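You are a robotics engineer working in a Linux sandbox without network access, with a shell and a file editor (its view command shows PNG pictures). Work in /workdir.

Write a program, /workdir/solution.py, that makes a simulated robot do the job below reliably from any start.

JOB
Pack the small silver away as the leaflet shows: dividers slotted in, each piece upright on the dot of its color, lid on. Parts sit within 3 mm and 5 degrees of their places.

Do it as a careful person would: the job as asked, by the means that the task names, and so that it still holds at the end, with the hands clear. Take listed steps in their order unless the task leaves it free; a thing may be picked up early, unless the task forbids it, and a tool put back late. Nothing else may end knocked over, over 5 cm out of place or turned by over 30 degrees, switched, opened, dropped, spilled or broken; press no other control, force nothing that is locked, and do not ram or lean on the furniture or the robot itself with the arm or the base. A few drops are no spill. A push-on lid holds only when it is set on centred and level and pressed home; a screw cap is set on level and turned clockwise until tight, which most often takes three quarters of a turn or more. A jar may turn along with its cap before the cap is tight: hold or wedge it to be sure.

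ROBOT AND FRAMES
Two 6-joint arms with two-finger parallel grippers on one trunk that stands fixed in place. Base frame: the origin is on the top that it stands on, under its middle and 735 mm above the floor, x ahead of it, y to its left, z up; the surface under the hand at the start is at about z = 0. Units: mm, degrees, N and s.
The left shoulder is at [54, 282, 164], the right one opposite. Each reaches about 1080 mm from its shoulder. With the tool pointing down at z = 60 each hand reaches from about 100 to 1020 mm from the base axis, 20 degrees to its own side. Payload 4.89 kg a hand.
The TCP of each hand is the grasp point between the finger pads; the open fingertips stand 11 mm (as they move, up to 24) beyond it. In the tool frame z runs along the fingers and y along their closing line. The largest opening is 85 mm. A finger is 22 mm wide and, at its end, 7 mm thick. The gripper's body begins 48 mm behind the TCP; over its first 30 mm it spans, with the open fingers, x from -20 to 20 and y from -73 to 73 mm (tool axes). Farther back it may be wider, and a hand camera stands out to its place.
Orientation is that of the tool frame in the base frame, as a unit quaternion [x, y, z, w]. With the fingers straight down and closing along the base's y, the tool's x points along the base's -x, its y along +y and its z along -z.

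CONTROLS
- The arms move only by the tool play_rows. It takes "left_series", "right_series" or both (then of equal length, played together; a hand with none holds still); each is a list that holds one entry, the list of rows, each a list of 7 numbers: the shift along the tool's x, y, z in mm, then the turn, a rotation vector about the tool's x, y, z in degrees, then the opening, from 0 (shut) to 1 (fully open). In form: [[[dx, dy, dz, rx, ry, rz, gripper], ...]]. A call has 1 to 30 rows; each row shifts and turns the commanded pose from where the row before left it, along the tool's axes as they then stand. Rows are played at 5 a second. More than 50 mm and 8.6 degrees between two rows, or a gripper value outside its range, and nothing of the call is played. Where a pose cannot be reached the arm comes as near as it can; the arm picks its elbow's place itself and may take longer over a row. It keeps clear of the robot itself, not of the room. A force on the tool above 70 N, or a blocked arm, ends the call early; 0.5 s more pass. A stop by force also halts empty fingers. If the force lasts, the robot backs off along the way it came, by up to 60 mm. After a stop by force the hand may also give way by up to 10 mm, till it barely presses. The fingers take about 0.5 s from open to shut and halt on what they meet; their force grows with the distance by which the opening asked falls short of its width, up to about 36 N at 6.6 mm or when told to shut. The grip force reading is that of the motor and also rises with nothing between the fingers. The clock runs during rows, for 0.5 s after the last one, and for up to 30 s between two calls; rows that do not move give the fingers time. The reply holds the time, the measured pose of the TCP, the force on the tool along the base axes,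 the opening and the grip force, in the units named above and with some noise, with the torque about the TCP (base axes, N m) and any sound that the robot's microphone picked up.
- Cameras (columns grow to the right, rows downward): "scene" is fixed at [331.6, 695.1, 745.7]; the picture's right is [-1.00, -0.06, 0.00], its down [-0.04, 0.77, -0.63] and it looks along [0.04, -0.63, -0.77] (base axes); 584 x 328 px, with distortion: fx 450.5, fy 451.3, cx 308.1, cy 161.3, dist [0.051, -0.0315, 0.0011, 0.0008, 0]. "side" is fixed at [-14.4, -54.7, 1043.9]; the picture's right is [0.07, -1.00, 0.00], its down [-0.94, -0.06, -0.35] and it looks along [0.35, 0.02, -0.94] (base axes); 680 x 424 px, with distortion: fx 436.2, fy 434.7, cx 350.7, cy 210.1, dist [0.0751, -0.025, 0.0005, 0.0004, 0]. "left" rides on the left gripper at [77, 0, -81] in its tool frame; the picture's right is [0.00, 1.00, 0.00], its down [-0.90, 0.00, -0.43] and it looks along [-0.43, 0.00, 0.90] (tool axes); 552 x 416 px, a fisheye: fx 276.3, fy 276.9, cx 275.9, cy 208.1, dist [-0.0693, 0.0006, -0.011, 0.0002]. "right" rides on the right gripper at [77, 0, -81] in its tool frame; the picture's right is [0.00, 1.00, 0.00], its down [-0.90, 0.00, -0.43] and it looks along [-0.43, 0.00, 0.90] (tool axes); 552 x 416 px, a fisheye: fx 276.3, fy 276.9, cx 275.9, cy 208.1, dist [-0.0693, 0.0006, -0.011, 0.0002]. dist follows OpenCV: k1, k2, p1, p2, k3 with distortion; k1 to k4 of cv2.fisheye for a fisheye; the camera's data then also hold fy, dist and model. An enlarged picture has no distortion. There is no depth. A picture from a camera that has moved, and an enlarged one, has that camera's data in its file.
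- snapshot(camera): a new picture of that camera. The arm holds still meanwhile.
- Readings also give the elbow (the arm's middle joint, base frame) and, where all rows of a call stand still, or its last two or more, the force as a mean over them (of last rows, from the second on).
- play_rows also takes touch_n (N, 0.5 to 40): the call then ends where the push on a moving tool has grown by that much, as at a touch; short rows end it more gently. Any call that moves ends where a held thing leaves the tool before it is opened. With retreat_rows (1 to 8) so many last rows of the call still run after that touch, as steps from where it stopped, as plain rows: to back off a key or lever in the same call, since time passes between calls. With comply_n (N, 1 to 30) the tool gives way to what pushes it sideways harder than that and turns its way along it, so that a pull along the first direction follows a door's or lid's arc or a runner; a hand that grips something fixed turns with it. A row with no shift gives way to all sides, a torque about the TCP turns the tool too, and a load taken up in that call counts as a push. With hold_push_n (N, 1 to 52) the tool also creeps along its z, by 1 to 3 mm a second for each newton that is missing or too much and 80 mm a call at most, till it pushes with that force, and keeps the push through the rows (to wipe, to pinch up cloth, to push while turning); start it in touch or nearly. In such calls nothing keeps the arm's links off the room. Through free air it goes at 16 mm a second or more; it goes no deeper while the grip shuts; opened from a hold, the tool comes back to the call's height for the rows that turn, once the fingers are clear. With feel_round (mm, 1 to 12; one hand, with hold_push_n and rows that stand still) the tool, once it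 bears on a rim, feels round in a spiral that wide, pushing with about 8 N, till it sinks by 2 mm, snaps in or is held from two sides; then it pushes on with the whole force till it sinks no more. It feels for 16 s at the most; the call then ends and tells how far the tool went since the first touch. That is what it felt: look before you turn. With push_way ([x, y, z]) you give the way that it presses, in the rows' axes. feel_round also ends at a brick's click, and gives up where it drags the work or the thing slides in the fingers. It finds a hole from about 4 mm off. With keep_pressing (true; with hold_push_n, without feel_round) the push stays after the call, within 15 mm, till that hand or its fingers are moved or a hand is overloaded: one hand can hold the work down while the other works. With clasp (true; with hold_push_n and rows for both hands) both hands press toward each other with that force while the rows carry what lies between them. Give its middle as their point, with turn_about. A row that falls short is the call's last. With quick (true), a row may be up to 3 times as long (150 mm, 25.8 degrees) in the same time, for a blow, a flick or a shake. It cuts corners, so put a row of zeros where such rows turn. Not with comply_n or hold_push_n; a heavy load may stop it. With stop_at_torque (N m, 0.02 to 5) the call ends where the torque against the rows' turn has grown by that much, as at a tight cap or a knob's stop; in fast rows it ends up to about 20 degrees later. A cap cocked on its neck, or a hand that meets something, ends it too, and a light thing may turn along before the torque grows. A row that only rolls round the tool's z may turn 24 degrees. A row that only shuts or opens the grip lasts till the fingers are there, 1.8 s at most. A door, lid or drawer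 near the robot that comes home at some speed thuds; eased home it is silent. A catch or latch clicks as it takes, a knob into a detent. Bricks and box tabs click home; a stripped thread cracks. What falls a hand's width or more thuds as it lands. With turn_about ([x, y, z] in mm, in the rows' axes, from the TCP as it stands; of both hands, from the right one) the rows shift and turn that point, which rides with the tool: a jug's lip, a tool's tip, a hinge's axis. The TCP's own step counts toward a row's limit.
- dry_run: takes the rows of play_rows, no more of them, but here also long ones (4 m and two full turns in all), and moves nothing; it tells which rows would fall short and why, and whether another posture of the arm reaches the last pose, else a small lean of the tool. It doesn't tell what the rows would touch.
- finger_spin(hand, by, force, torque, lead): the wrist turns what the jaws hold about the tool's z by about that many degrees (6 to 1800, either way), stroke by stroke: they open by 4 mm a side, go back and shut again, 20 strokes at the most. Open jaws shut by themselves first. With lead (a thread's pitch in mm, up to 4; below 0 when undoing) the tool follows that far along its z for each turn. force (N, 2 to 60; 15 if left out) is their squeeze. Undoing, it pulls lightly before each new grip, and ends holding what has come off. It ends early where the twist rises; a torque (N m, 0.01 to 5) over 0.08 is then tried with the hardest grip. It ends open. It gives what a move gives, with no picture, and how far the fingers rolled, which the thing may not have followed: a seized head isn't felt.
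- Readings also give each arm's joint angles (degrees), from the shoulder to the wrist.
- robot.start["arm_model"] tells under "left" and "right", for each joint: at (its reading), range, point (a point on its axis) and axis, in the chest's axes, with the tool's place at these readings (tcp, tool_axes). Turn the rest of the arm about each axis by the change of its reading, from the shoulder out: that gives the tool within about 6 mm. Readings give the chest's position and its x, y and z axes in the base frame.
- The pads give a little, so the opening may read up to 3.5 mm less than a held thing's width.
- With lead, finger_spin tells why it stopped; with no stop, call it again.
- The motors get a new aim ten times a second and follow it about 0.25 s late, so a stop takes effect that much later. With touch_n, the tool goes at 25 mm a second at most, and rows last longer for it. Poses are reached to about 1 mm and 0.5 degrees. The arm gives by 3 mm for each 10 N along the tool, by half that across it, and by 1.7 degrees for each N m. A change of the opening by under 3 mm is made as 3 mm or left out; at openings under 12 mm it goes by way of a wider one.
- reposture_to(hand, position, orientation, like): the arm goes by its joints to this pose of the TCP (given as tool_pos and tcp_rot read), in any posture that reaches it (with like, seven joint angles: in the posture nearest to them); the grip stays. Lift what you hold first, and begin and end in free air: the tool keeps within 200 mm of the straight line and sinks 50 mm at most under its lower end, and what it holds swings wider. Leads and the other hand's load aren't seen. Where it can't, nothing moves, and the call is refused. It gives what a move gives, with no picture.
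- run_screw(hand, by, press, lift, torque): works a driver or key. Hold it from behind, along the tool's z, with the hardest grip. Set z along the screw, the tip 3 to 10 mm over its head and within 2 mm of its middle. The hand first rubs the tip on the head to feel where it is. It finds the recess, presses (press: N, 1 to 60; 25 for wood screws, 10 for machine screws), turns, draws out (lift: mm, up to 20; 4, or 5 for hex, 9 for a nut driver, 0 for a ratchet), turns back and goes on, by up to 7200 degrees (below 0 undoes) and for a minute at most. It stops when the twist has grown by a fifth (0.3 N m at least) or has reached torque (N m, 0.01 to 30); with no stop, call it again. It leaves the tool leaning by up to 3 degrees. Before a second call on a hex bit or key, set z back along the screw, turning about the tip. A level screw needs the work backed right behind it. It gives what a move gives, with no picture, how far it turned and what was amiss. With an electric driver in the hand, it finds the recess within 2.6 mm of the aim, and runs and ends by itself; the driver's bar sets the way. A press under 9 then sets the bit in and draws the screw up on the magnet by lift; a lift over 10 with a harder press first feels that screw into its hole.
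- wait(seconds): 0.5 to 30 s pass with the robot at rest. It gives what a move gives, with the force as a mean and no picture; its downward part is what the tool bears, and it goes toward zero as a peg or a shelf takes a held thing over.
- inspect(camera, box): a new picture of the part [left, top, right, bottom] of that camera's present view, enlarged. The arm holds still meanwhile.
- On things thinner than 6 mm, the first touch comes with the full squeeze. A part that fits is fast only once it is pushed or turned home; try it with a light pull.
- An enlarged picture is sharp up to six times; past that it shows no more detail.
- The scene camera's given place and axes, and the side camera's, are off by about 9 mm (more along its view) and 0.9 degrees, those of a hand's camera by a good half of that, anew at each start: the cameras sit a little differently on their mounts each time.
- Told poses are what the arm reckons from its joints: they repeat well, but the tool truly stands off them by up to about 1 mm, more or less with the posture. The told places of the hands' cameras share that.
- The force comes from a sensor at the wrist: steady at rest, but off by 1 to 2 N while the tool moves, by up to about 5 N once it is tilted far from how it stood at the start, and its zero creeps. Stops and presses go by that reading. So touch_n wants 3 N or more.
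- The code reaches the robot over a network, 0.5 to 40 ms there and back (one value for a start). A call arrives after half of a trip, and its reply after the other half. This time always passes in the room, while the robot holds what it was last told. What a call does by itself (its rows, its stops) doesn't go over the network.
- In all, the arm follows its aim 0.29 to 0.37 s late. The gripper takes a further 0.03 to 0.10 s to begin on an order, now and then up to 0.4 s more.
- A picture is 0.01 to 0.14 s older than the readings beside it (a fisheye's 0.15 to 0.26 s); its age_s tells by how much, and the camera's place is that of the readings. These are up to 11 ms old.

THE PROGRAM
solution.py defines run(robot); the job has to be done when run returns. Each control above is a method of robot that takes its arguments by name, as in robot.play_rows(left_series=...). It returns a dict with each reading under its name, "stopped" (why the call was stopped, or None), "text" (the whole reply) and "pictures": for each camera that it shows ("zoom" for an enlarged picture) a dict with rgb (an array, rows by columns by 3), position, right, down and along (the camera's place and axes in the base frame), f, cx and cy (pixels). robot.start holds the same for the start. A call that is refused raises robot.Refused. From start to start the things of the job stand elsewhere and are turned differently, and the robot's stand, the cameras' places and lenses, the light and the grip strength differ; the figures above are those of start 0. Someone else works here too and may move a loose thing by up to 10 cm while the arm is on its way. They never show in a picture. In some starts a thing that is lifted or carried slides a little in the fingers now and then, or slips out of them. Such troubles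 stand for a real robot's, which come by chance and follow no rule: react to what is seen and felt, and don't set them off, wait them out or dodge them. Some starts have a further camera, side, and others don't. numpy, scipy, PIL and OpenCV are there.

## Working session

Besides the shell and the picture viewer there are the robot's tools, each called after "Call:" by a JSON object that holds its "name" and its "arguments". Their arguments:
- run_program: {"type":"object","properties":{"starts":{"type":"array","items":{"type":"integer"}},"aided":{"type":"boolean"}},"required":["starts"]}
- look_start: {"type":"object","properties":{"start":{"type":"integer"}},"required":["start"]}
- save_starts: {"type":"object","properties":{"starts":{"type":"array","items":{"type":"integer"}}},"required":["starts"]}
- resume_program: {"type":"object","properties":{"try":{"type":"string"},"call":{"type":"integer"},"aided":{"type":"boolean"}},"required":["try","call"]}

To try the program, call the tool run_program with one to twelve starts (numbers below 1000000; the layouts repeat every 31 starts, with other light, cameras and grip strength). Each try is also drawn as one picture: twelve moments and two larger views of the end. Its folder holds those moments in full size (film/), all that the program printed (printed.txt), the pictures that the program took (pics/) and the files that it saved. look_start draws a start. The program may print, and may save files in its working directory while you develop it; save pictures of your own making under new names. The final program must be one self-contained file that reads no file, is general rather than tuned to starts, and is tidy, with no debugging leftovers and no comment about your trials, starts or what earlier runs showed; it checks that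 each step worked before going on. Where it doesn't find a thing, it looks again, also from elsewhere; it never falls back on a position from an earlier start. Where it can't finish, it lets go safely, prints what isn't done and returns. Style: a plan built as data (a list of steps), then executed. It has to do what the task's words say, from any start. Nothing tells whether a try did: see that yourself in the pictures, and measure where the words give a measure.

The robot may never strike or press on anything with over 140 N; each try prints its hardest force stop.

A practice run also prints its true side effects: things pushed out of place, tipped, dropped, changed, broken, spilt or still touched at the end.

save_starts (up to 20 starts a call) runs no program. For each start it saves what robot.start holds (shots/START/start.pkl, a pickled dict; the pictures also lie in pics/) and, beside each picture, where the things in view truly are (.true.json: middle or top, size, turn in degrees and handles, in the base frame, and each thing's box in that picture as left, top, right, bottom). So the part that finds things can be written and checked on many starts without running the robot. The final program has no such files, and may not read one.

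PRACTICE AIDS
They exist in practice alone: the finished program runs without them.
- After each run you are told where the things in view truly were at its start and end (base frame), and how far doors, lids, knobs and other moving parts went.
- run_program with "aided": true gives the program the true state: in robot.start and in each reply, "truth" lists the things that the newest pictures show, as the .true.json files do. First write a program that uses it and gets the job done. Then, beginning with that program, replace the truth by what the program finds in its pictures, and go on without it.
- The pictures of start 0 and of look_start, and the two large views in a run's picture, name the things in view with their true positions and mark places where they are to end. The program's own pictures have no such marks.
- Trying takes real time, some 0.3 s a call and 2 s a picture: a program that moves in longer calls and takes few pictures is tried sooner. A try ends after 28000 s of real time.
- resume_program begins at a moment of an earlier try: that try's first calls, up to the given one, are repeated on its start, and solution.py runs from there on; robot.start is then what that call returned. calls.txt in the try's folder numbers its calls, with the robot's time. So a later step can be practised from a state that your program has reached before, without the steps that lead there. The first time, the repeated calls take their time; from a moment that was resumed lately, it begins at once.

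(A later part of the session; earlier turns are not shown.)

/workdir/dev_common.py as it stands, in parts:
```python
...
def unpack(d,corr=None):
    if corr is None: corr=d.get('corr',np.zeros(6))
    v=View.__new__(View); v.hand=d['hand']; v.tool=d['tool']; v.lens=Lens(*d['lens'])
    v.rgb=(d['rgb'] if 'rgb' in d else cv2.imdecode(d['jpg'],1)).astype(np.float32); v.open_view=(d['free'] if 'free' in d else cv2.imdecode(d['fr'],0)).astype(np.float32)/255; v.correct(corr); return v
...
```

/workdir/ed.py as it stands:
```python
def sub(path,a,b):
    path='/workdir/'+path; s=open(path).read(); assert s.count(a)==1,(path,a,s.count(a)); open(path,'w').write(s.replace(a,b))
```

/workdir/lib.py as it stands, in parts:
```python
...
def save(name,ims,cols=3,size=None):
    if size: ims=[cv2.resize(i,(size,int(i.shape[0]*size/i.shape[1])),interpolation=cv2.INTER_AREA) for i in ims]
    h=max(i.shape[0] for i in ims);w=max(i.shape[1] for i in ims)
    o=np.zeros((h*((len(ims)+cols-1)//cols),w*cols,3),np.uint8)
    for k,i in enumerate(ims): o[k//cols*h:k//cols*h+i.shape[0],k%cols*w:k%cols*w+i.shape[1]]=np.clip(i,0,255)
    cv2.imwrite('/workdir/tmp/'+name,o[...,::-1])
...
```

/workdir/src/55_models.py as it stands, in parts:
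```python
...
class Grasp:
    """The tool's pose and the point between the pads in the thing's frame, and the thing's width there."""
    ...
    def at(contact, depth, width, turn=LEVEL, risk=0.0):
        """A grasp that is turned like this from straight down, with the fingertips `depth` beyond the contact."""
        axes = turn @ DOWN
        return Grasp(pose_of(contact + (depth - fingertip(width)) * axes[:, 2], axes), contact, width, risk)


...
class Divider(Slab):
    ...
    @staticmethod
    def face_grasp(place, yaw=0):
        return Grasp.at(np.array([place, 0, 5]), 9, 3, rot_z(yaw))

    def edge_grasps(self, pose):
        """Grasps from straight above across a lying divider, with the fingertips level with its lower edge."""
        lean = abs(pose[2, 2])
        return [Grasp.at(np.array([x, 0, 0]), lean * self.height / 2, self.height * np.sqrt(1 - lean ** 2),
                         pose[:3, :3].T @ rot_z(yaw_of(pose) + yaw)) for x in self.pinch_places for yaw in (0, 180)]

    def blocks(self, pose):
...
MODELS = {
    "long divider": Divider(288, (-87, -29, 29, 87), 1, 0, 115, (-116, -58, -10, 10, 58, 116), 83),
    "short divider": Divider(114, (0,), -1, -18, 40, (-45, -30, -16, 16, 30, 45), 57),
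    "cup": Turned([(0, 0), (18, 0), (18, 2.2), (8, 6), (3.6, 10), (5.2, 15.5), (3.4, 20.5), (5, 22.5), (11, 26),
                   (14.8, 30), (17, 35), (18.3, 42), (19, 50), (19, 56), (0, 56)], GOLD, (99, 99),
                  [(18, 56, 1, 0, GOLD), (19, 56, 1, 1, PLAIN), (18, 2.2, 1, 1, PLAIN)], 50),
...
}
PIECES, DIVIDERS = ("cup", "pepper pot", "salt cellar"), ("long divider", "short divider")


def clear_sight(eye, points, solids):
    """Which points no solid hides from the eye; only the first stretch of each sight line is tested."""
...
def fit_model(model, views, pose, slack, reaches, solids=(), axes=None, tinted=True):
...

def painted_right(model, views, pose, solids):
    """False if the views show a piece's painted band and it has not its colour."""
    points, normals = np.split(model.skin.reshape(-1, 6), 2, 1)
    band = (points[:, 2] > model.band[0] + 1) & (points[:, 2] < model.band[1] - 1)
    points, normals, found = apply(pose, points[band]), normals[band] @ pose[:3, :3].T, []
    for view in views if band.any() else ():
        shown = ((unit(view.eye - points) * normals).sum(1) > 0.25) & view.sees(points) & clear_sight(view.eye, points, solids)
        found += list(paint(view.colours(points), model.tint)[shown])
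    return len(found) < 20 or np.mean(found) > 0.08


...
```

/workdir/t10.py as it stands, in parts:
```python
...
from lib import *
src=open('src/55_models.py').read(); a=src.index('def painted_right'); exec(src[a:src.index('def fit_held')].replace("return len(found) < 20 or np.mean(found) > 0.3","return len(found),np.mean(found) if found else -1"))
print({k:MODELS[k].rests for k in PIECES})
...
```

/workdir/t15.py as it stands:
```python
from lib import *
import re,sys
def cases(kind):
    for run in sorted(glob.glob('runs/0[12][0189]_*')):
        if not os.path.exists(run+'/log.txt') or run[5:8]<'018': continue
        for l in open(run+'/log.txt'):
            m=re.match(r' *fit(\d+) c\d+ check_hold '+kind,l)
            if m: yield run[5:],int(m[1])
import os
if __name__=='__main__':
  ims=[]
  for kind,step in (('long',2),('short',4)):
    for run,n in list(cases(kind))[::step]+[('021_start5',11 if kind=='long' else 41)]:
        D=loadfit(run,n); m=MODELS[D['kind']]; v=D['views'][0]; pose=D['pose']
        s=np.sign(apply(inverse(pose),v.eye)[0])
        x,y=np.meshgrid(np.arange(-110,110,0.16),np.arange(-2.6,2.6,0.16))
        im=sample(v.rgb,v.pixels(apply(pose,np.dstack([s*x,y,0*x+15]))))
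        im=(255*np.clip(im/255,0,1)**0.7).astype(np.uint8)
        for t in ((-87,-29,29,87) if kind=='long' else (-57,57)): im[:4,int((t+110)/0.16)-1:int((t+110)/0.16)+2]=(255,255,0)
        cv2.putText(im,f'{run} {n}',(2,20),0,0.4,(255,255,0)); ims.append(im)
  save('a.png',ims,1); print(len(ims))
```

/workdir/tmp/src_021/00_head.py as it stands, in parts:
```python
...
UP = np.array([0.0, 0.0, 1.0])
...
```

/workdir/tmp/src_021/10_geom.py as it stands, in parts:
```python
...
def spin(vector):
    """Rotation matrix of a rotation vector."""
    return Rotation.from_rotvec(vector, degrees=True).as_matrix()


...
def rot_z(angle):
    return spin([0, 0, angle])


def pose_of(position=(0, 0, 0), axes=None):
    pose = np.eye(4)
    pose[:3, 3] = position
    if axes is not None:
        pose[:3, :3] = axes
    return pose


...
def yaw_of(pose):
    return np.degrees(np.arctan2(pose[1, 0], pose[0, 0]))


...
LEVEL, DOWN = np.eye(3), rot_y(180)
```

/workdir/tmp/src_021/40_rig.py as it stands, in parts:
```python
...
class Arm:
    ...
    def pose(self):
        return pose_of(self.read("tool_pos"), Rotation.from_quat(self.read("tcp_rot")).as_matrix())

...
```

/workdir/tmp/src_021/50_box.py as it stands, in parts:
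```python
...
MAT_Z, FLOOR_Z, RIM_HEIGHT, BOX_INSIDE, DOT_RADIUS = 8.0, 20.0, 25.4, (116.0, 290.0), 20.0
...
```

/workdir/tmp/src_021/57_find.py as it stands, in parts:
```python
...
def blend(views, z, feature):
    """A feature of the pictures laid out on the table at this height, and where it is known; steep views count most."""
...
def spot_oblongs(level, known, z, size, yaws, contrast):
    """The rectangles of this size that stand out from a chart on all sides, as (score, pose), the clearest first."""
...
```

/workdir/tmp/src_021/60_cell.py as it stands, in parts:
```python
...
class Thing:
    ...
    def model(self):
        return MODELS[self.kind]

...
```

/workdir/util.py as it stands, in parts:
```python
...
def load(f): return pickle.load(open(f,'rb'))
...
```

```bash
cd /workdir && cat dev_common.py dev.py; cat rs.py; cat seg.sh; cat sim.py; cat lib.py; cat vf.py
```

```text
import pickle, time
np.set_printoptions(precision=2,suppress=True,linewidth=170)
def pack(v):
    return dict(hand=v.hand,tool=v.tool,corr=v.correction,lens=(v.lens.focal,v.lens.centre,v.lens.fisheye),jpg=cv2.imencode('.jpg',np.clip(v.rgb,0,255).astype(np.uint8),[cv2.IMWRITE_JPEG_QUALITY,97,cv2.IMWRITE_JPEG_SAMPLING_FACTOR,cv2.IMWRITE_JPEG_SAMPLING_FACTOR_444])[1],fr=cv2.imencode('.png',(v.open_view*255).astype(np.uint8))[1])
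def unpack(d,corr=None):
    if corr is None: corr=d.get('corr',np.zeros(6))
    v=View.__new__(View); v.hand=d['hand']; v.tool=d['tool']; v.lens=Lens(*d['lens'])
    v.rgb=(d['rgb'] if 'rgb' in d else cv2.imdecode(d['jpg'],1)).astype(np.float32); v.open_view=(d['free'] if 'free' in d else cv2.imdecode(d['fr'],0)).astype(np.float32)/255; v.correct(corr); return v
NAME={'cordial cup':'cup','pepper pot':'pepper pot','salt cellar':'salt cellar','storage box lid':'lid','long divider':'long divider','short divider':'short divider'}


# ======== development instrumentation
import sys, os
LOG=open('log.txt','w')
def log(*a): print(*a,file=LOG,flush=True)
class Spy:
    def __init__(s,r): s.r=r; s.start=r.start; s.Refused=r.Refused; s.truth=[]; s.n=0; s.last=None
    def __getattr__(s,name):
        f=getattr(s.r,name)
        def g(**k):
            s.n+=1
            try: o=f(**k)
            except s.Refused as e:
                log('REFUSED',s.n,name,e); raise
            if o.get('pictures') and 'truth' in o: s.truth=o['truth']
            if o.get('stopped') and 'as was asked' not in o['stopped']: print('STOP',s.n,o['stopped']); log('STOP',s.n,o['text'])
            elif 'hold_push_n' in k or o.get('stopped'):
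                h='left' if 'left_series' in k else 'right'
                log('   call',s.n,{a:b for a,b in k.items() if 'series' not in a},'pos',o[h+'_tool_pos'],'F',o[h+'_wrist_force'],'T',o[h+'_torque'],'touch' if o.get('stopped') else '',[l for l in o['text'].split('\n') if 'sound' in l or 'heard' in l])
            elif name=='dry_run' and 'fall short' in o['text']: log('   dry',s.n,o['text'][:300])
            s.last=o
            return o
        return g
def true_of(spy,kind,pos):
    c=[t for t in spy.truth if NAME.get(t['name'])==kind]
    return min(c,key=lambda t:np.linalg.norm(np.array(t['centre'])-pos)) if c else None
def state_of(c):
    return dict(arms={h:dict(correction=a.correction,balance=a.balance,jaw=a.jaw,outlook=a.outlook.astype(np.float16),lens=vars(a.lens),frame=a.frame) for h,a in c.arms.items()},boxes=c.boxes,dots=c.dot_kinds,things=[(t.kind,t.pose,t.home) for t in c.things],leaflet=[vars(s) for s in c.leaflet],mat=c.mat and vars(c.mat),holders=[vars(s) for s in c.holders],hand=c.hand,filled=c.filled,last_seen=c.last_seen,random=c.random)
def restore(c,d):
    for h,a in c.arms.items():
        e=d['arms'][h]; a.correction,a.balance,a.jaw,a.outlook,a.lens,a.frame=e['correction'],e['balance'],e['jaw'],e['outlook'].astype(np.float32),Lens(**e['lens']),e['frame']
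    c.boxes,c.dot_kinds,c.hand,c.filled,c.last_seen,c.random=d['boxes'],d['dots'],d['hand'],d['filled'],d['last_seen'],d['random']
    c.things=[Thing(*t) for t in d['things']]; c.leaflet=[Block(**s) for s in d['leaflet']]; c.mat=Block(**d['mat']); c.holders=[Block(**s) for s in d['holders']]
def instrument(spy):
    g=globals(); fm=g['fit_model']; cnt=[0]; t0=time.time(); seen={}
    def fit(model,views,pose,slack,reaches,solids=(),axes=None,tinted=True):
        p,sh=fm(model,views,pose,slack,reaches,solids,axes,tinted)
        kind=[k for k,m in MODELS.items() if m is model][0]
        t=true_of(spy,kind,p[:3,3]); who=sys._getframe(1).f_code.co_name
        err=f'err={np.round(p[:3,3]-t["centre"]+(12*p[:3,2] if kind=="lid" else 0),1)} ttilt={t.get("tilt")} tyaw={t.get("yaw")}' if t else ''
        cnt[0]+=1
        log(f'  fit{cnt[0]} c{spy.n} {who} {kind} sh={sh:.2f} at={np.round(p[:3,3],1)} moved={np.round(p[:3,3]-pose[:3,3],1)} {apart(p,pose)[1]:.1f}deg tilt={angle_between(p[:3,2],UP):.1f} yaw={yaw_of(p):.1f} {err}')
        for v in views:
            if not hasattr(v,'num'):
                v.num=len(seen); seen[v.num]=1; pickle.dump(pack(v),open(f'view{v.num}.pkl','wb'))
        pickle.dump(dict(views=[v.num for v in views],kind=kind,pose=pose,out=p,truth=t,solids=[(type(s).__name__,vars(s)) for s in solids],axes=axes,slack=slack,who=who,share=sh),open(f'fit{cnt[0]}.pkl','wb'))
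        return p,sh
    g['fit_model']=fit
    def wrap(cls,name,fmt):
        f=getattr(cls,name)
        def w(self,*a,**k):
            t=time.time(); r=f(self,*a,**k); m=fmt(self,a,r)
            if m: log(f' {name} c{spy.n} {time.time()-t:.1f}s',m)
            return r
        setattr(cls,name,w)
    wrap(Handler,'next_move',lambda s,a,r:f'{a[0].kind} {a[0].centre} tilt {a[0].tilt:.0f} -> '+(f'{r.fetch.hand} cost {r.cost:.1f}/{r.fetch.cost:.1f} slant {angle_between(r.grasp.tool[:3,2],-UP):.0f} legs {len(r.fetch.shifts)} goals {len(r.goals)} {r.goals[0][:3,3]}' if r else 'None'))
    wrap(Handler,'lower',lambda s,a,r:f'short {r:.1f} goal {a[0][:3,3]} {yaw_of(a[0]):.2f}')
    wrap(Handler,'press_home',lambda s,a,r:f'short {r:.1f}')
    wrap(Handler,'pick',lambda s,a,r:f'opening {s.arm.opening} F {s.arm.read("wrist_force")}')
    wrap(Handler,'shows',lambda s,a,r:not r and f'NOT SHOWN {a[1].kind} {a[1].centre}')
    wrap(Handler,'put_back',lambda s,a,r:'done')
    wrap(Cell,'box_in',lambda s,a,r:f'{r[:3,3]-s.box[:3,3]} {yaw_of(r)-yaw_of(s.box):.2f}')
    wrap(Cell,'candidates',lambda s,a,r:f'{a[0]} '+' '.join(f'{t.centre}{t.tilt:.0f}{"!" if u else "?"}' for t,u in r[:8]))
    ts=Cell.take_stock; ks=[0]
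    def take(self,views):
        ks[0]+=1; pickle.dump(dict(views=[pack(v) for v in views],state=state_of(self)),open(f'stock{ks[0]}.pkl','wb')); log(f' stock{ks[0]} c{spy.n}',len(views),self.missing()); ts(self,views)
    Cell.take_stock=take
    rec=Handler.recover
    def recover(self):
        rec(self); pickle.dump(state_of(self),open(f'state{spy.n}.pkl','wb')); log(f' state{spy.n}')
    Handler.recover=recover
    co=Packer.carry_out
    def carry(self,step):
        log('==',step.name,f'c{spy.n} {time.time()-t0:.0f}s'); return co(self,step)
    Packer.carry_out=carry
    pr=print
    def both(*a,**k):
        if 'file' not in k: pr('!!',*a,file=LOG,flush=True)
        pr(*a,**k)
    g['print']=both
final_run=run
def run(robot):
    spy=Spy(robot); instrument(spy)
    if 'RESUME' in globals():
        d=pickle.loads(__import__('base64').b64decode(RESUME[0])); init=Packer.__init__; mp=make_plan
        spy.start=dict(robot.start,pictures={h:robot.snapshot(camera=h)['pictures'][h] for h in HANDS}); spy.n=RESUME[2]+2
        def start(self,r): init(self,r); restore(self,d)
        Packer.__init__=start; globals()['make_plan']=lambda: mp()[RESUME[1]:RESUME[3]]
    final_run(spy)
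# usage: rs.py run call first_step [last_step]  -> solution.py resumes from that state
import sys,base64,subprocess,pickle
run,call,step=sys.argv[1:4]; last=sys.argv[4] if len(sys.argv)>4 else 'None'
open('tmp/resume.py','w').write(f"RESUME=({base64.b64encode(open(f'runs/{run}/state{call}.pkl','rb').read())!r},{step},{call},{last})\n")
subprocess.run(['./mk.sh','tmp/resume.py'])
#!/bin/bash
# seg.sh run 'from' 'to' : condensed log of a stretch
sed -n "/== $2/,/== $3/p" runs/$1/log.txt | awk '/check_hold|fit_held|<listcomp>/{k=$2; s=$0; sub(/.*sh=/,"",s); v=s+0; if(k!=pk){if(best)print best; print; best="";bv=-1} else if(v>bv){bv=v;best=" best" $0} pk=k; next} {if(best)print best; best=""; pk=""; print}' | grep -vE "^ state|box_in" | sed -E 's/ +/ /g; s/moved=/mv/; s/yaw=/y/g; s/tilt=/t/g' | cut -c1-${4:-170}
from lib import *
import json,sys,time
def layout(n,sign):
    T=[]
    for f in glob.glob(f'shots/{n}/pics/*.true.json'):
        for t in json.load(open(f))['things']:
            if t['name'] in NAME and not any(u['centre']==t['centre'] for u in T): T.append(t)
    c=offline('runs/019_start15/state195.pkl'); lid=[t for t in T if 'lid' in t['name']][0]; o=lid['centre'][1]-47
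    d=np.array([0,o,0]); c.boxes={h:shifted(b,d) for h,b in c.boxes.items()}; c.mat=Block(shifted(c.mat.pose,d),c.mat.size)
    c.leaflet=[Block(shifted(b.pose,d),(b.size[0],b.size[1]+100,b.size[2])) for b in c.leaflet]; c.holders=[Block(shifted(b.pose,d),b.size) for b in c.holders]
    c.things=[]; c.filled={}
    for t in T:
        k=NAME[t['name']]; p=np.array(t['centre'],float)
        if k=='lid': c.things.append(Thing(k,pose_of(p-12*UP,rot_z(-90))))
        elif k in PIECES:
            if t['tilt']>60: R=rot_z(t['yaw']+90*sign)@rot_y(t['tilt']); p[2]=MODELS[k].lowest(R)+8*(p[2]>23)
            elif t['tilt']>5:
                e=1e-3; g=np.array([Block(c.mat.pose,(*c.mat.size[:2],999)).distance(p+e*a)-Block(c.mat.pose,(*c.mat.size[:2],999)).distance(p) for a in np.eye(3)]); R=rot_z(np.degrees(np.arctan2(g[1],g[0])))@rot_y(t['tilt'])
            else: R=np.eye(3)
            c.things.append(Thing(k,pose_of(p,R)))
    for k in DIVIDERS:
        for i in range(COUNTS[k]): h=c.home_of(k,i); c.things.append(Thing(k,c.box@h,h))
    return c,T
def pack(c,k,i,out):
    home=c.home_of(k,i); t=c.choose(k,home)
    for _ in range(6):
        m=c.next_move(t,c.box@home)
        if m is None or m.cost>22:
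            c.examine=lambda *_:True
            def pick(u,g,w): c.hand=w.hand; c.held,c.grasp=u,g
            def put(goals): w=c.best_way(c.hand,c.held,goals,c.grasp); out.append(f'room({m and round(m.cost)}) {c.held.kind[:3]}{c.held.centre[:2].round()}>{w.pose[:2,3].round()}'); c.held.pose=levelled(w.pose)
            c.pick,c.put=pick,put
            if c.make_room(t,c.box@home): continue
        if m is None: out.append(f'NONE {k[:3]}{t.centre[:2].round()} ax{t.pose[:3,2].round(1)}'); c.things.remove(t); return False
        u=getattr(m,'thing',t); c.hand=m.fetch.hand; w=c.best_way(c.hand,u,m.goals,m.grasp); direct=u is t and apart(w.pose,c.box@home)[0]<5
        if m.cost>9 or not direct: out.append(f'{u.kind[:3]}{u.centre[:2].round().astype(int)}t{u.tilt:.0f}{"" if u is t else "(nb)"} {c.hand[0]} s{angle_between(m.grasp.tool[:3,2],-UP):.0f} c{m.cost:.0f}/{m.fetch.cost:.0f}'+('' if direct else f'>t{angle_between(w.pose[:3,2],UP):.0f}'))
        u.pose=levelled(w.pose)
        if direct: t.home=home; return True
    out.append('LOOP'); return False
if __name__=='__main__':
  for n in map(int,sys.argv[1:]):
    for sign in (1,-1):
        c,T=layout(n,sign); out=[]
        if sign<0 and not any(t['tilt']>60 for t in T): continue
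        if c.missing(): out.append(f'missing {c.missing()}')
        for k in PIECES:
            for i in range(COUNTS[k]):
                if any(t.kind==k and t.home is None for t in c.things): pack(c,k,i,out)
        print(n,'+-'[sign<0],'; '.join(out),flush=True)
import glob
exec(''.join(open(f).read() for f in sorted(glob.glob('/workdir/src/*.py'))+['/workdir/dev_common.py']))
def draw(v,pose,edges,im=None,col=(255,255,0),s=1):
    if im is None: im=cv2.resize((255*np.clip(v.rgb/255,0,1)**0.75).astype(np.uint8),None,fx=s,fy=s,interpolation=cv2.INTER_CUBIC)
    for p in v.pixels(apply(pose,edges.points)):
        cv2.circle(im,tuple(int(x) for x in ((p+.5)*s-.5)*16),16,col,-1,cv2.LINE_AA,4)
    return im
def save(name,ims,cols=3,size=None):
    if size: ims=[cv2.resize(i,(size,int(i.shape[0]*size/i.shape[1])),interpolation=cv2.INTER_AREA) for i in ims]
    h=max(i.shape[0] for i in ims);w=max(i.shape[1] for i in ims)
    o=np.zeros((h*((len(ims)+cols-1)//cols),w*cols,3),np.uint8)
    for k,i in enumerate(ims): o[k//cols*h:k//cols*h+i.shape[0],k%cols*w:k%cols*w+i.shape[1]]=np.clip(i,0,255)
    cv2.imwrite('/workdir/tmp/'+name,o[...,::-1])
NAME={'cordial cup':'cup','pepper pot':'pepper pot','salt cellar':'salt cellar','storage box lid':'lid','long divider':'long divider','short divider':'short divider'}
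def wb(v,d):
    v=unpack(v); v.rgb*=np.float32(np.array([200,190,165])/d['floor']*d['floor'].mean()/185); return v

def loadfit(run,n):
    D=pickle.load(open(f'runs/{run}/fit{n}.pkl','rb'))
    D['views']=[unpack(pickle.load(open(f'runs/{run}/view{v}.pkl','rb'))) for v in D['views']]
    D['solids']=[globals()[a](**b) for a,b in D['solids']]
    return D

exec('def restore'+open('/workdir/dev.py').read().split('def restore')[1].split('def instrument')[0])
class FakeArm(Arm):
    def __init__(s,hand): s.hand=hand; s.q=READY.copy()
    joints=property(lambda s:s.q)
def offline(path):
    c=Packer.__new__(Packer); c.arms={h:FakeArm(h) for h in HANDS}; c.ruled_out=[]; c.held=None
    restore(c,pickle.load(open(path,'rb'))); return c
from lib import *
import sys
run=sys.argv[1]; ims=[]
for n in sys.argv[2:]:
    D=pickle.load(open(f'runs/{run}/fit{n}.pkl','rb')); m=MODELS[D['kind']]
    for v in D['views']:
        v=unpack(pickle.load(open(f'runs/{run}/view{v}.pkl','rb'))); s=max(1,int(700/v.rgb.shape[1]))
        im=cv2.resize((255*np.clip(v.rgb/255,0,1)**0.7*(0.6+0.4*v.open_view[...,None])).astype(np.uint8),None,fx=s,fy=s,interpolation=cv2.INTER_CUBIC)
        im=draw(v,D['out'],m.edges(apply(inverse(D['out']),v.eye)),im,(255,255,0),s)
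        print(n,v.rgb.shape,v.lens.focal); ims.append(im)
save('a.png',ims,min(3,len(ims)))
```

```bash
cd /workdir && for r in 021_start4 021_start1 021_start14 019_start16; do sed -n '/== pack lid/,$p' runs/$r/log.txt | grep -E "call|lower|press_home|pick" | cut -c1-200; done; echo; ./seg.sh 021_start5 "pack long" "pack short divider 2" 220 | grep -vE "^(left|right|chest|stopped in)" | grep -vE "fit[0-9]" | head -70
```

```text
 pick c912 11.5s opening 24.1 F [ 0.3  0.1 -2.4]
   call 929 {'touch_n': 5} pos [231.8, 47.7, 142.1] F [0.5, 0.3, -2.2] T [-0.03, 0.0, 0.03] touch []
 lower c929 6.4s short 24.9 goal [234.42  46.79  51.59] -90.05
   call 930 {'hold_push_n': 28} pos [232.4, 47.4, 117.1] F [-1.8, -5.7, 24.4] T [-0.14, 0.01, 0.04]  []
 press_home c930 2.0s short -0.1
 pick c899 10.9s opening 23.7 F [-0.8 -0.7 -4. ]
   call 913 {'touch_n': 5} pos [234.3, 46.6, 113.0] F [0.1, -0.6, -2.7] T [0.11, 0.0, 0.0] touch []
 lower c913 8.1s short -0.6 goal [234.92  46.82  51.03] -90.01
   call 914 {'hold_push_n': 28} pos [234.5, 47.0, 112.7] F [-4.9, -6.8, 25.3] T [-0.18, 0.01, 0.0]  []
 press_home c914 1.8s short -0.9
 pick c961 9.1s opening 23.6 F [-0.6 -0.5 -2.2]
   call 975 {'touch_n': 5} pos [234.3, -53.0, 112.7] F [-0.4, 0.0, -1.8] T [0.01, -0.07, -0.02] touch []
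 lower c975 9.4s short -0.5 goal [235.03 -52.64  51.57] -89.96
   call 976 {'hold_push_n': 28} pos [234.5, -53.2, 112.5] F [-4.8, 5.8, 25.4] T [0.19, -0.06, 0.01]  []
 press_home c976 1.9s short -0.7
 pick c963 10.3s opening 23.5 F [ 1.3  0.3 -1.1]
   call 977 {'touch_n': 5} pos [234.3, 46.7, 114.7] F [0.4, 0.1, -0.7] T [-0.05, 0.04, 0.03] touch []
 lower c977 9.3s short 0.2 goal [234.87  46.98  51.88] -90.09
   call 978 {'hold_push_n': 28} pos [234.5, 47.0, 114.3] F [-3.7, -4.9, 25.0] T [-0.41, 0.1, 0.01]  []
 press_home c978 1.9s short -0.2

== pack long divider 1 of 1 c126 193s
 next_move c133 0.0s long divider [315.64 257.02 23.2 ] tilt 0 -> right cost 0.4/0.0 slant 0 legs 2 goals 1 [235.69 47.46 35.63]
 pick c149 9.1s opening 2.6 F [ 0.2 -0.4 -0.3]
 call 164 {'touch_n': 5} pos [235.7, 47.5, 63.8] F [0.0, 0.0, 1.8] T [-0.11, -0.01, 0.05] touch []
 lower c164 7.6s short 7.9 goal [235.59 47.21 35.63] -90.05
 call 165 {'hold_push_n': 14} pos [235.9, 47.9, 63.6] F [-1.9, -3.0, 14.6] T [-0.22, 0.05, 0.04] []
 call 166 {'hold_push_n': 7} pos [235.6, 47.2, 63.7] F [0.2, 0.6, 5.4] T [0.36, 0.09, 0.05] []
 call 167 {'hold_push_n': 14} pos [235.6, 47.3, 63.6] F [0.2, -1.5, 14.2] T [-0.11, 0.04, 0.01] []
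 call 168 {'hold_push_n': 7} pos [235.7, 47.8, 63.5] F [-0.7, 0.2, 7.6] T [-0.05, 0.09, 0.02] []
 call 169 {'hold_push_n': 14} pos [236.0, 48.0, 63.5] F [0.5, -0.9, 13.6] T [0.02, 0.04, 0.04] []
 press_home c169 14.3s short 7.6
!! pack long divider 1 of 1: the long divider does not go down
 call 184 {'touch_n': 5} pos [316.5, 256.7, 62.8] F [0.1, 0.0, 0.2] T [0.03, -0.04, 0.01] touch []
 lower c184 6.7s short 19.3 goal [315.64 257.02 23.2 ] -0.05
 call 185 {'hold_push_n': 14} pos [316.6, 257.0, 62.7] F [-0.8, -0.3, 13.3] T [-0.04, -0.2, -0.01] []
 call 186 {'hold_push_n': 7} pos [314.9, 256.7, 57.7] F [-1.1, -1.2, 7.0] T [0.04, -0.16, -0.01] []
 call 187 {'hold_push_n': 14} pos [315.1, 256.8, 51.5] F [0.0, 0.1, 13.0] T [-0.02, 0.32, 0.02] []
 call 188 {'hold_push_n': 7} pos [314.7, 257.3, 51.5] F [-1.4, -0.3, 7.1] T [0.06, 0.2, 0.01] []
 call 189 {'hold_push_n': 14} pos [314.8, 257.5, 51.4] F [-1.9, -0.6, 13.4] T [0.01, 0.08, 0.05] []
 press_home c189 16.2s short 7.9
 put_back c191 28.3s done
 next_move c198 0.0s long divider [315.64 254.07 24.56] tilt 12 -> right cost 1.1/0.8 slant 0 legs 2 goals 1 [235.69 47.46 35.63]
!! pack long divider 1 of 1: the long divider is no longer there
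 next_move c208 0.0s long divider [315.6 256.96 22.65] tilt 0 -> right cost 0.4/0.2 slant 0 legs 2 goals 1 [235.69 47.46 35.63]
 pick c224 8.8s opening 2.6 F [ 0. 0.2 -0.1]
 call 239 {'touch_n': 5} pos [235.5, 46.2, 55.4] F [0.5, 0.7, 0.7] T [-0.17, 0.06, 0.02] touch []
 lower c239 10.1s short -0.8 goal [235.56 46.66 35.63] -90.12
 call 240 {'hold_push_n': 14} pos [235.7, 46.5, 55.3] F [-2.0, -2.9, 15.3] T [-0.28, 0.07, 0.03] []
 press_home c240 2.2s short -0.9
== pack short divider 1 of 4 c255 309s
 next_move c261 0.1s short divider [241.08 317.44 24.42] tilt 0 -> right cost 3.5/0.1 slant 0 legs 2 goals 1 [235.6 -39.54 35.63]
!! STOP 277 stopped in row 6 (right hand): the held thing left the tool; the commanded pose is now the measured one
STOP 277 time: 429.6
!! pack short divider 1 of 4: the right arm was stopped in row 6 (right hand): the held thing left the tool; the commanded pose is now the measured one
 stock2 c288 3 ['short divider']
 candidates c288 0.9s short divider [240. 378. 23.]0! [390. 376. 23.]0! [238. 316. 23.]0! [388. 316. 23.]0! [174. -28. 23.]0! [176. 138. 23.]0! [230. 192. 23.]0! [322. 10. 23.]0!
 next_move c294 0.2s short divider [239.75 317.77 23.3 ] tilt 0 -> right cost 3.3/0.0 slant 0 legs 2 goals 1 [235.6 -39.54 35.63]
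 pick c310 9.2s opening 2.6 F [ 0.8 0.1 -0.2]
 call 323 {'touch_n': 5} pos [217.6, -39.9, 56.7] F [0.5, -0.2, 0.6] T [0.04, 0.04, 0.01] touch []
 lower c323 8.5s short 0.1 goal [235.71 -40.35 35.63] -0.11
 call 324 {'hold_push_n': 14} pos [217.8, -39.7, 56.4] F [-0.5, -2.9, 13.6] T [0.0, 0.3, 0.04] []
 press_home c324 2.1s short -0.2
== pack short divider 2 of 4 c333 361s
```

```bash
cd /workdir && cat t17.py; cat ed.py; grep -n "call" runs/021_start4/log.txt | head -14 | cut -c1-200; df -h /workdir | tail -1; nproc
```

```text
from t15 import *
for kind in ('long','short'):
    out=[]
    for run,n in cases(kind):
        if run=='021_start15' and n>15: continue
        D=loadfit(run,n); m=MODELS[D['kind']]; v=D['views'][0]; pose=D['pose']
        e=apply(inverse(pose),v.eye)[0]
        if e>0: pose=pose@Slab.symmetries[1]
        if kind=='short' and abs(e)<80: continue
        r=m.has_slid(v,pose); t=[m.has_slid(v,pose@pose_of((0,0,5))@pose_of(axes=rot_y(a))@pose_of((0,0,-5))) for a in (-10,-6,-3,3,6,10)]+[m.has_slid(v,shifted(pose,d*UP)) for d in (4,8)]
        out.append(''.join('.X'[int(a)] for a in t)+(f'[{run}:{n}]' if r else ''))
    print(kind,' '.join(out))
def sub(path,a,b):
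    path='/workdir/'+path; s=open(path).read(); assert s.count(a)==1,(path,a,s.count(a)); open(path,'w').write(s.replace(a,b))
28:   call 175 {'touch_n': 5} pos [234.3, 47.0, 55.5] F [0.4, 0.3, 1.4] T [-0.03, -0.04, 0.07] touch []
30:   call 176 {'hold_push_n': 14} pos [234.3, 47.3, 55.4] F [0.4, -1.4, 13.4] T [-0.17, 0.01, 0.04]  []
42:   call 223 {'touch_n': 5} pos [216.6, -40.0, 54.8] F [0.3, -0.2, 0.7] T [0.04, 0.01, 0.01] touch []
44:   call 224 {'hold_push_n': 14} pos [216.8, -39.6, 54.7] F [-1.5, -1.9, 11.8] T [-0.09, 0.04, -0.01]  []
56:   call 270 {'touch_n': 5} pos [216.6, 18.0, 55.9] F [0.4, 0.5, 1.1] T [-0.05, 0.04, 0.02] touch []
58:   call 271 {'hold_push_n': 14} pos [216.8, 18.2, 55.7] F [-1.1, -2.1, 13.7] T [-0.12, 0.17, 0.03]  []
70:   call 317 {'touch_n': 5} pos [251.8, 76.2, 55.9] F [0.4, 0.1, 1.3] T [-0.01, 0.0, 0.01] touch []
72:   call 318 {'hold_push_n': 14} pos [252.0, 76.5, 55.9] F [-1.3, -2.0, 13.5] T [-0.14, 0.05, 0.03]  []
84:   call 364 {'touch_n': 5} pos [216.9, 134.6, 56.0] F [0.2, -0.1, 1.2] T [0.02, 0.01, 0.0] touch []
86:   call 365 {'hold_push_n': 14} pos [217.0, 134.7, 55.8] F [-1.3, -4.0, 15.5] T [-0.08, 0.13, 0.0]  []
126:   call 410 {'touch_n': 5} pos [203.5, -11.7, 78.9] F [0.5, 0.3, 0.4] T [-0.06, 0.02, 0.02] touch []
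167:   call 455 {'touch_n': 5} pos [264.8, -11.3, 78.4] F [0.4, -0.1, 0.8] T [-0.03, 0.05, 0.02] touch []
223:   call 543 {'touch_n': 5} pos [198.7, 51.3, 83.4] F [0.4, -3.1, 1.5] T [0.35, 0.01, 0.18] touch []
264:   call 588 {'touch_n': 5} pos [265.0, 46.7, 78.6] F [0.6, 0.3, 0.9] T [-0.02, 0.02, -0.01] touch []
/dev/vda        252G  4.4G   77G   6% /
2
```

```bash
cd /workdir && for k in "long divider" "short divider" "lid"; do echo $k; cat runs/019_*/log.txt runs/021_*/log.txt | grep " measure $k" | awk '{for(i=1;i<=NF;i++) if($i ~ /^sh=/) s=substr($i,4); z=$0; sub(/.*at=\[/,"",z); sub(/\].*/,"",z); n=split(z,a," "); printf "%s(%d) ", s, a[3]}' | fold -w 230 | head -5; echo; done; ls runs/021_start15/*.pkl | grep -E "stock|state"; grep -E "!!|candidates|stock" runs/021_start15/log.txt | cut -c1-220 | head -30
```

```text
long divider
0.84(23) 0.60(33) 0.77(34) 0.78(23) 0.50(35) 0.81(24) 0.41(35) 0.48(35) 0.79(35) 0.84(23) 0.43(35) 0.49(35) 0.75(35) 0.77(23) 0.50(34) 0.75(23) 0.46(35) 0.47(35) 0.95(35) 0.82(23) 0.46(34) 0.54(34) 0.93(35) 0.77(22) 0.60(32) 0.96(
38) 0.76(22) 0.64(38) 0.59(22) 0.71(23) 0.62(23) 0.72(22) 0.75(22) 0.67(23) 0.69(22) 0.67(22) 0.70(22) 0.71(22) 0.84(22) 0.63(34) 0.98(34) 0.77(23) 0.68(35) 0.94(35) 0.83(23) 0.76(24) 0.91(22) 0.35(35) 0.42(35) 
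short divider
0.84(23) 0.91(36) 0.85(23) 0.97(28) 0.90(23) 0.80(34) 0.82(23) 0.92(33) 0.77(34) 0.76(34) 0.69(34) 0.76(35) 0.85(23) 0.95(35) 0.88(23) 0.86(35) 0.85(23) 0.80(33) 0.84(23) 0.96(36) 0.87(24) 0.88(36) 0.80(23) 0.93(33) 0.90(24) 0.90(
36) 0.84(24) 0.83(37) 0.77(35) 0.77(35) 0.64(35) 0.77(35) 0.83(23) 0.92(31) 0.85(23) 0.94(35) 0.91(23) 0.95(34) 0.84(23) 0.80(34) 0.71(34) 0.71(34) 0.68(34) 0.81(35) 0.85(23) 0.94(35) 0.86(23) 0.93(36) 0.86(23) 0.85(34) 0.85(23) 0
.88(34) 0.77(23) 0.97(35) 0.83(23) 0.95(35) 0.86(23) 0.93(34) 0.84(23) 0.84(36) 0.75(34) 0.67(34) 0.68(34) 0.77(34) 0.75(23) 0.94(35) 0.82(22) 0.96(35) 0.85(23) 0.98(35) 0.81(22) 0.97(34) 0.79(35) 0.72(34) 0.69(35) 0.82(34) 0.85(2
3) 0.98(35) 0.91(22) 0.97(32) 0.84(22) 0.99(34) 0.85(22) 0.99(35) 0.77(35) 0.66(35) 0.63(35) 0.72(35) 0.83(22) 0.96(36) 0.88(22) 0.99(35) 0.86(22) 0.96(34) 0.90(22) 0.96(31) 0.70(35) 0.69(35) 0.60(35) 0.81(34) 0.91(23) 0.98(35) 0.
77(23) 0.97(35) 0.86(23) 0.96(34) 0.84(23) 0.98(35) 0.45(35) 0.52(35) 0.71(35) 0.78(35) 0.88(24) 0.88(23) 0.93(25) 0.90(23) 0.96(32) 0.87(23) 0.97(31) 0.83(23) 0.11(69) 0.09(68) 0.74(120) 0.13(95) 0.11(120) 0.66(35) 0.74(56) 0.63(

lid
0.73(39) 0.81(51) 0.64(40) 0.76(52) 0.70(40) 0.84(50) 0.01(40) 0.07(42) 0.81(40) 0.60(39) 0.79(51) 0.82(39) 0.73(51) 0.73(39) 0.80(51) 0.83(40) 0.75(51) 0.79(40) 0.69(51) 
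runs/021_start15/state134.pkl
runs/021_start15/state199.pkl
runs/021_start15/state275.pkl
runs/021_start15/state322.pkl
runs/021_start15/state399.pkl
runs/021_start15/state460.pkl
runs/021_start15/state521.pkl
runs/021_start15/state582.pkl
runs/021_start15/state643.pkl
runs/021_start15/state706.pkl
runs/021_start15/stock1.pkl
runs/021_start15/stock2.pkl
runs/021_start15/stock3.pkl
 stock1 c108 14 ['lid', 'long divider', 'short divider', 'salt cellar', 'pepper pot', 'cup']
 candidates c108 10.3s lid [406.  48.  40.]0!
 candidates c108 13.9s long divider [316. 258.  23.]0! [174.  46.  23.]0! [308. 318.  23.]0? [310. 318.  23.]0? [312. 318.  23.]0? [314. 318.  23.]0? [308. 378.  23.]0? [310. 378.  23.]0?
 candidates c108 6.2s short divider [390. 378.  23.]0! [240. 378.  23.]0! [240. 318.  23.]0! [388. 318.  23.]0! [176. 134.  23.]0? [176. -50.  23.]0? [238. 194.  23.]0? [290. 258.  23.]0?
 candidates c108 6.6s salt cellar [ 426.  -178.    31.5]0! [ 218.  -244.    31.5]0! [278.   178.    47.74]17? [200. -68.  40.]90?
 candidates c108 13.7s pepper pot [ 314. -344.   28.]0! [ 138.   -224.     32.33]17? [ 224.   -142.     40.33]17? [ 430. -326.   28.]0? [264.   -74.    52.33]17? [ 352. -158.   36.]0? [ 80.   -86.    32.33]17? [204. 168.
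 candidates c108 36.8s cup [ 428. -324.   36.]0! [ 248. -312.   28.]0! [ 224. -140.   36.]0! [ 350. -156.   36.]0! [ 82. -90.  28.]0? [ 82. -88.  28.]0? [ 110. -282.   19.]90? [194. -64.  39.]90?
!! STOP 198 stopped in row 8 (right hand): the held thing left the tool; the commanded pose is now the measured one
!! pack long divider 1 of 1: the right arm was stopped in row 8 (right hand): the held thing left the tool; the commanded pose is now the measured one
 stock2 c209 3 ['long divider']
 candidates c209 2.8s long divider [340.  28.  23.]0? [176.  36.  23.]0? [324. 316.  23.]0? [296.  48.  23.]0? [338.  64.  23.]0? [336. 376.  23.]0? [310. 376.  23.]0? [308. 376.  23.]0?
!! pack long divider 1 of 1: the long divider does not go down
!! pack long divider 1 of 1: the long divider does not go down
!! STOP 322 stopped in row 12 (right hand): the held thing left the tool; the commanded pose is now the measured one
!! pack long divider 1 of 1: the right arm was stopped in row 12 (right hand): the held thing left the tool; the commanded pose is now the measured one
 stock3 c333 3 ['long divider']
 candidates c333 3.0s long divider [174.  46.  23.]0! [296.  60.  23.]0? [308. 378.  23.]0? [310. 378.  23.]0? [312. 378.  23.]0? [318. 378.  23.]0? [316. 378.  23.]0? [314. 378.  23.]0?
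!! pack long divider 1 of 1: the long divider does not go down
!! pack long divider 1 of 1: the long divider does not go down
!! pack long divider 1 of 1: the long divider does not go down
!! pack long divider 1 of 1: the long divider does not go down
!! pack long divider 1 of 1: the long divider does not go down
!! pack long divider 1 of 1: the long divider does not go down
!! Not done: pack long divider 1 of 1; pack short divider 1 of 4; pack short divider 2 of 4; pack short divider 3 of 4; pack short divider 4 of 4; pack cup 1 of 6; pack cup 2 of 6; pack cup 3 of 6; pack cup 4 of 6; pack 
```

```bash
cd /workdir && cp -r src tmp/src_022pre && cat > e1.py <<'EOF'
from ed import sub
# ---- models
sub('src/55_models.py','''    def face_grasp(place, yaw=0):
        return Grasp.at(np.array([place, 0, 5]), 9, 3, rot_z(yaw))

    def edge_grasps(self, pose):
        """Grasps from straight above across a lying divider, with the fingertips level with its lower edge."""
        lean = abs(pose[2, 2])
        return [Grasp.at(np.array([x, 0, 0]), lean * self.height / 2, self.height * np.sqrt(1 - lean ** 2),
                         pose[:3, :3].T @ rot_z(yaw_of(pose) + yaw)) for x in self.pinch_places for yaw in (0, 180)]
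''','''    def face_grasp(place, yaw=0, depth=9):
        return Grasp.at(np.array([place, 0, 5]), depth, 3, rot_z(yaw))

    def edge_grasps(self, pose):
        """Grasps from straight above across a lying divider, with the fingertips just over its lower edge."""
        lean = abs(pose[2, 2])
        depth, width = lean * self.height / 2 - 1.5, self.size[1:] @ (lean, np.sqrt(1 - lean ** 2))
        return [Grasp.at(np.array([x, 0, 0]), depth, width, pose[:3, :3].T @ rot_z(yaw_of(pose) + yaw))
                for x in self.pinch_places for yaw in (0, 180)]
''')
sub('src/55_models.py','''PIECES, DIVIDERS = ("cup", "pepper pot", "salt cellar"), ("long divider", "short divider")
''','''PIECES, DIVIDERS = ("cup", "pepper pot", "salt cellar"), ("long divider", "short divider")
SEATS = {"long divider": [pose_of((0, 0, 15), rot_z(-90))], "lid": [pose_of((0, 0, 31), rot_z(-90))],
         "short divider": [pose_of((0, y, 15)) for y in (-87, -29, 29, 87)]}
''')
sub('src/55_models.py','''def painted_right(''','''def fit_slab(model, views, pose, solids, tinted):
    """Fits a divider or the lid near this pose; if that is poor, also as if it leant or rested on something."""
    leans = [LEVEL] + [spin(side * lean) for side in (-1, 1) for lean in
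                       (min(20, 900 / model.height / 1.3) * pose[:3, 0], 450 / model.radius * np.cross(UP, pose[:3, 0]))]
    best = (pose, 0)
    for rise, lean in itertools.product((0, 6, 12), leans):
        guess = pose_of(pose[:3, 3] + rise * UP, lean @ pose[:3, :3])
        fit = fit_model(model, views, guess, (5, 5, 2, 1 + 9 * (pose[2, 2] < 0.7), 1, 3), (6, 3, 1.5, 1), solids, tinted=tinted)
        if fit[1] > best[1] + 0.05:
            best = fit
        if best[1] > 0.7:
            break
    return best


def painted_right(''')
EOF
python3 e1.py && cat > t18.py <<'EOF'
from lib import *
D=pickle.load(open('runs/021_start15/stock3.pkl','rb')); views=[unpack(v) for v in D['views']]
save('a.png',[255*np.clip(v.rgb/255,0,1)**0.75 for v in views],3)
import time
for kind in ('short divider','long divider'):
    m=MODELS[kind]; yaws=np.arange(-180,0,400/m.size[0])
    for z in (MAT_Z+6,):
        t=time.time(); r=spot_oblongs(*blend(views,z,lightness),z,m.size[::2],yaws,0.3)
        print(kind,z,time.time()-t,[(round(s,2),p[:2,3].round(),round(yaw_of(p))) for s,p in r[:8]])
EOF
python3 t18.py
```

```text
short divider 14.0 0.9517683982849121 [(np.float64(0.99), array([382., 282.]), -5), (np.float64(0.72), array([356.,  16.]), -96), (np.float64(0.44), array([514., 202.]), -82), (np.float64(0.36), array([232., 382.]), -1), (np.float64(0.33), array([354., 106.]), -82), (np.float64(0.32), array([232., 182.]), -1), (np.float64(0.29), array([236., 324.]), -1), (np.float64(0.29), array([534., 276.]), -29)]
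long divider 14.0 2.521198272705078 [(np.float64(0.37), array([356.,  54.]), -88), (np.float64(0.27), array([358.,  -2.]), -90)]
```

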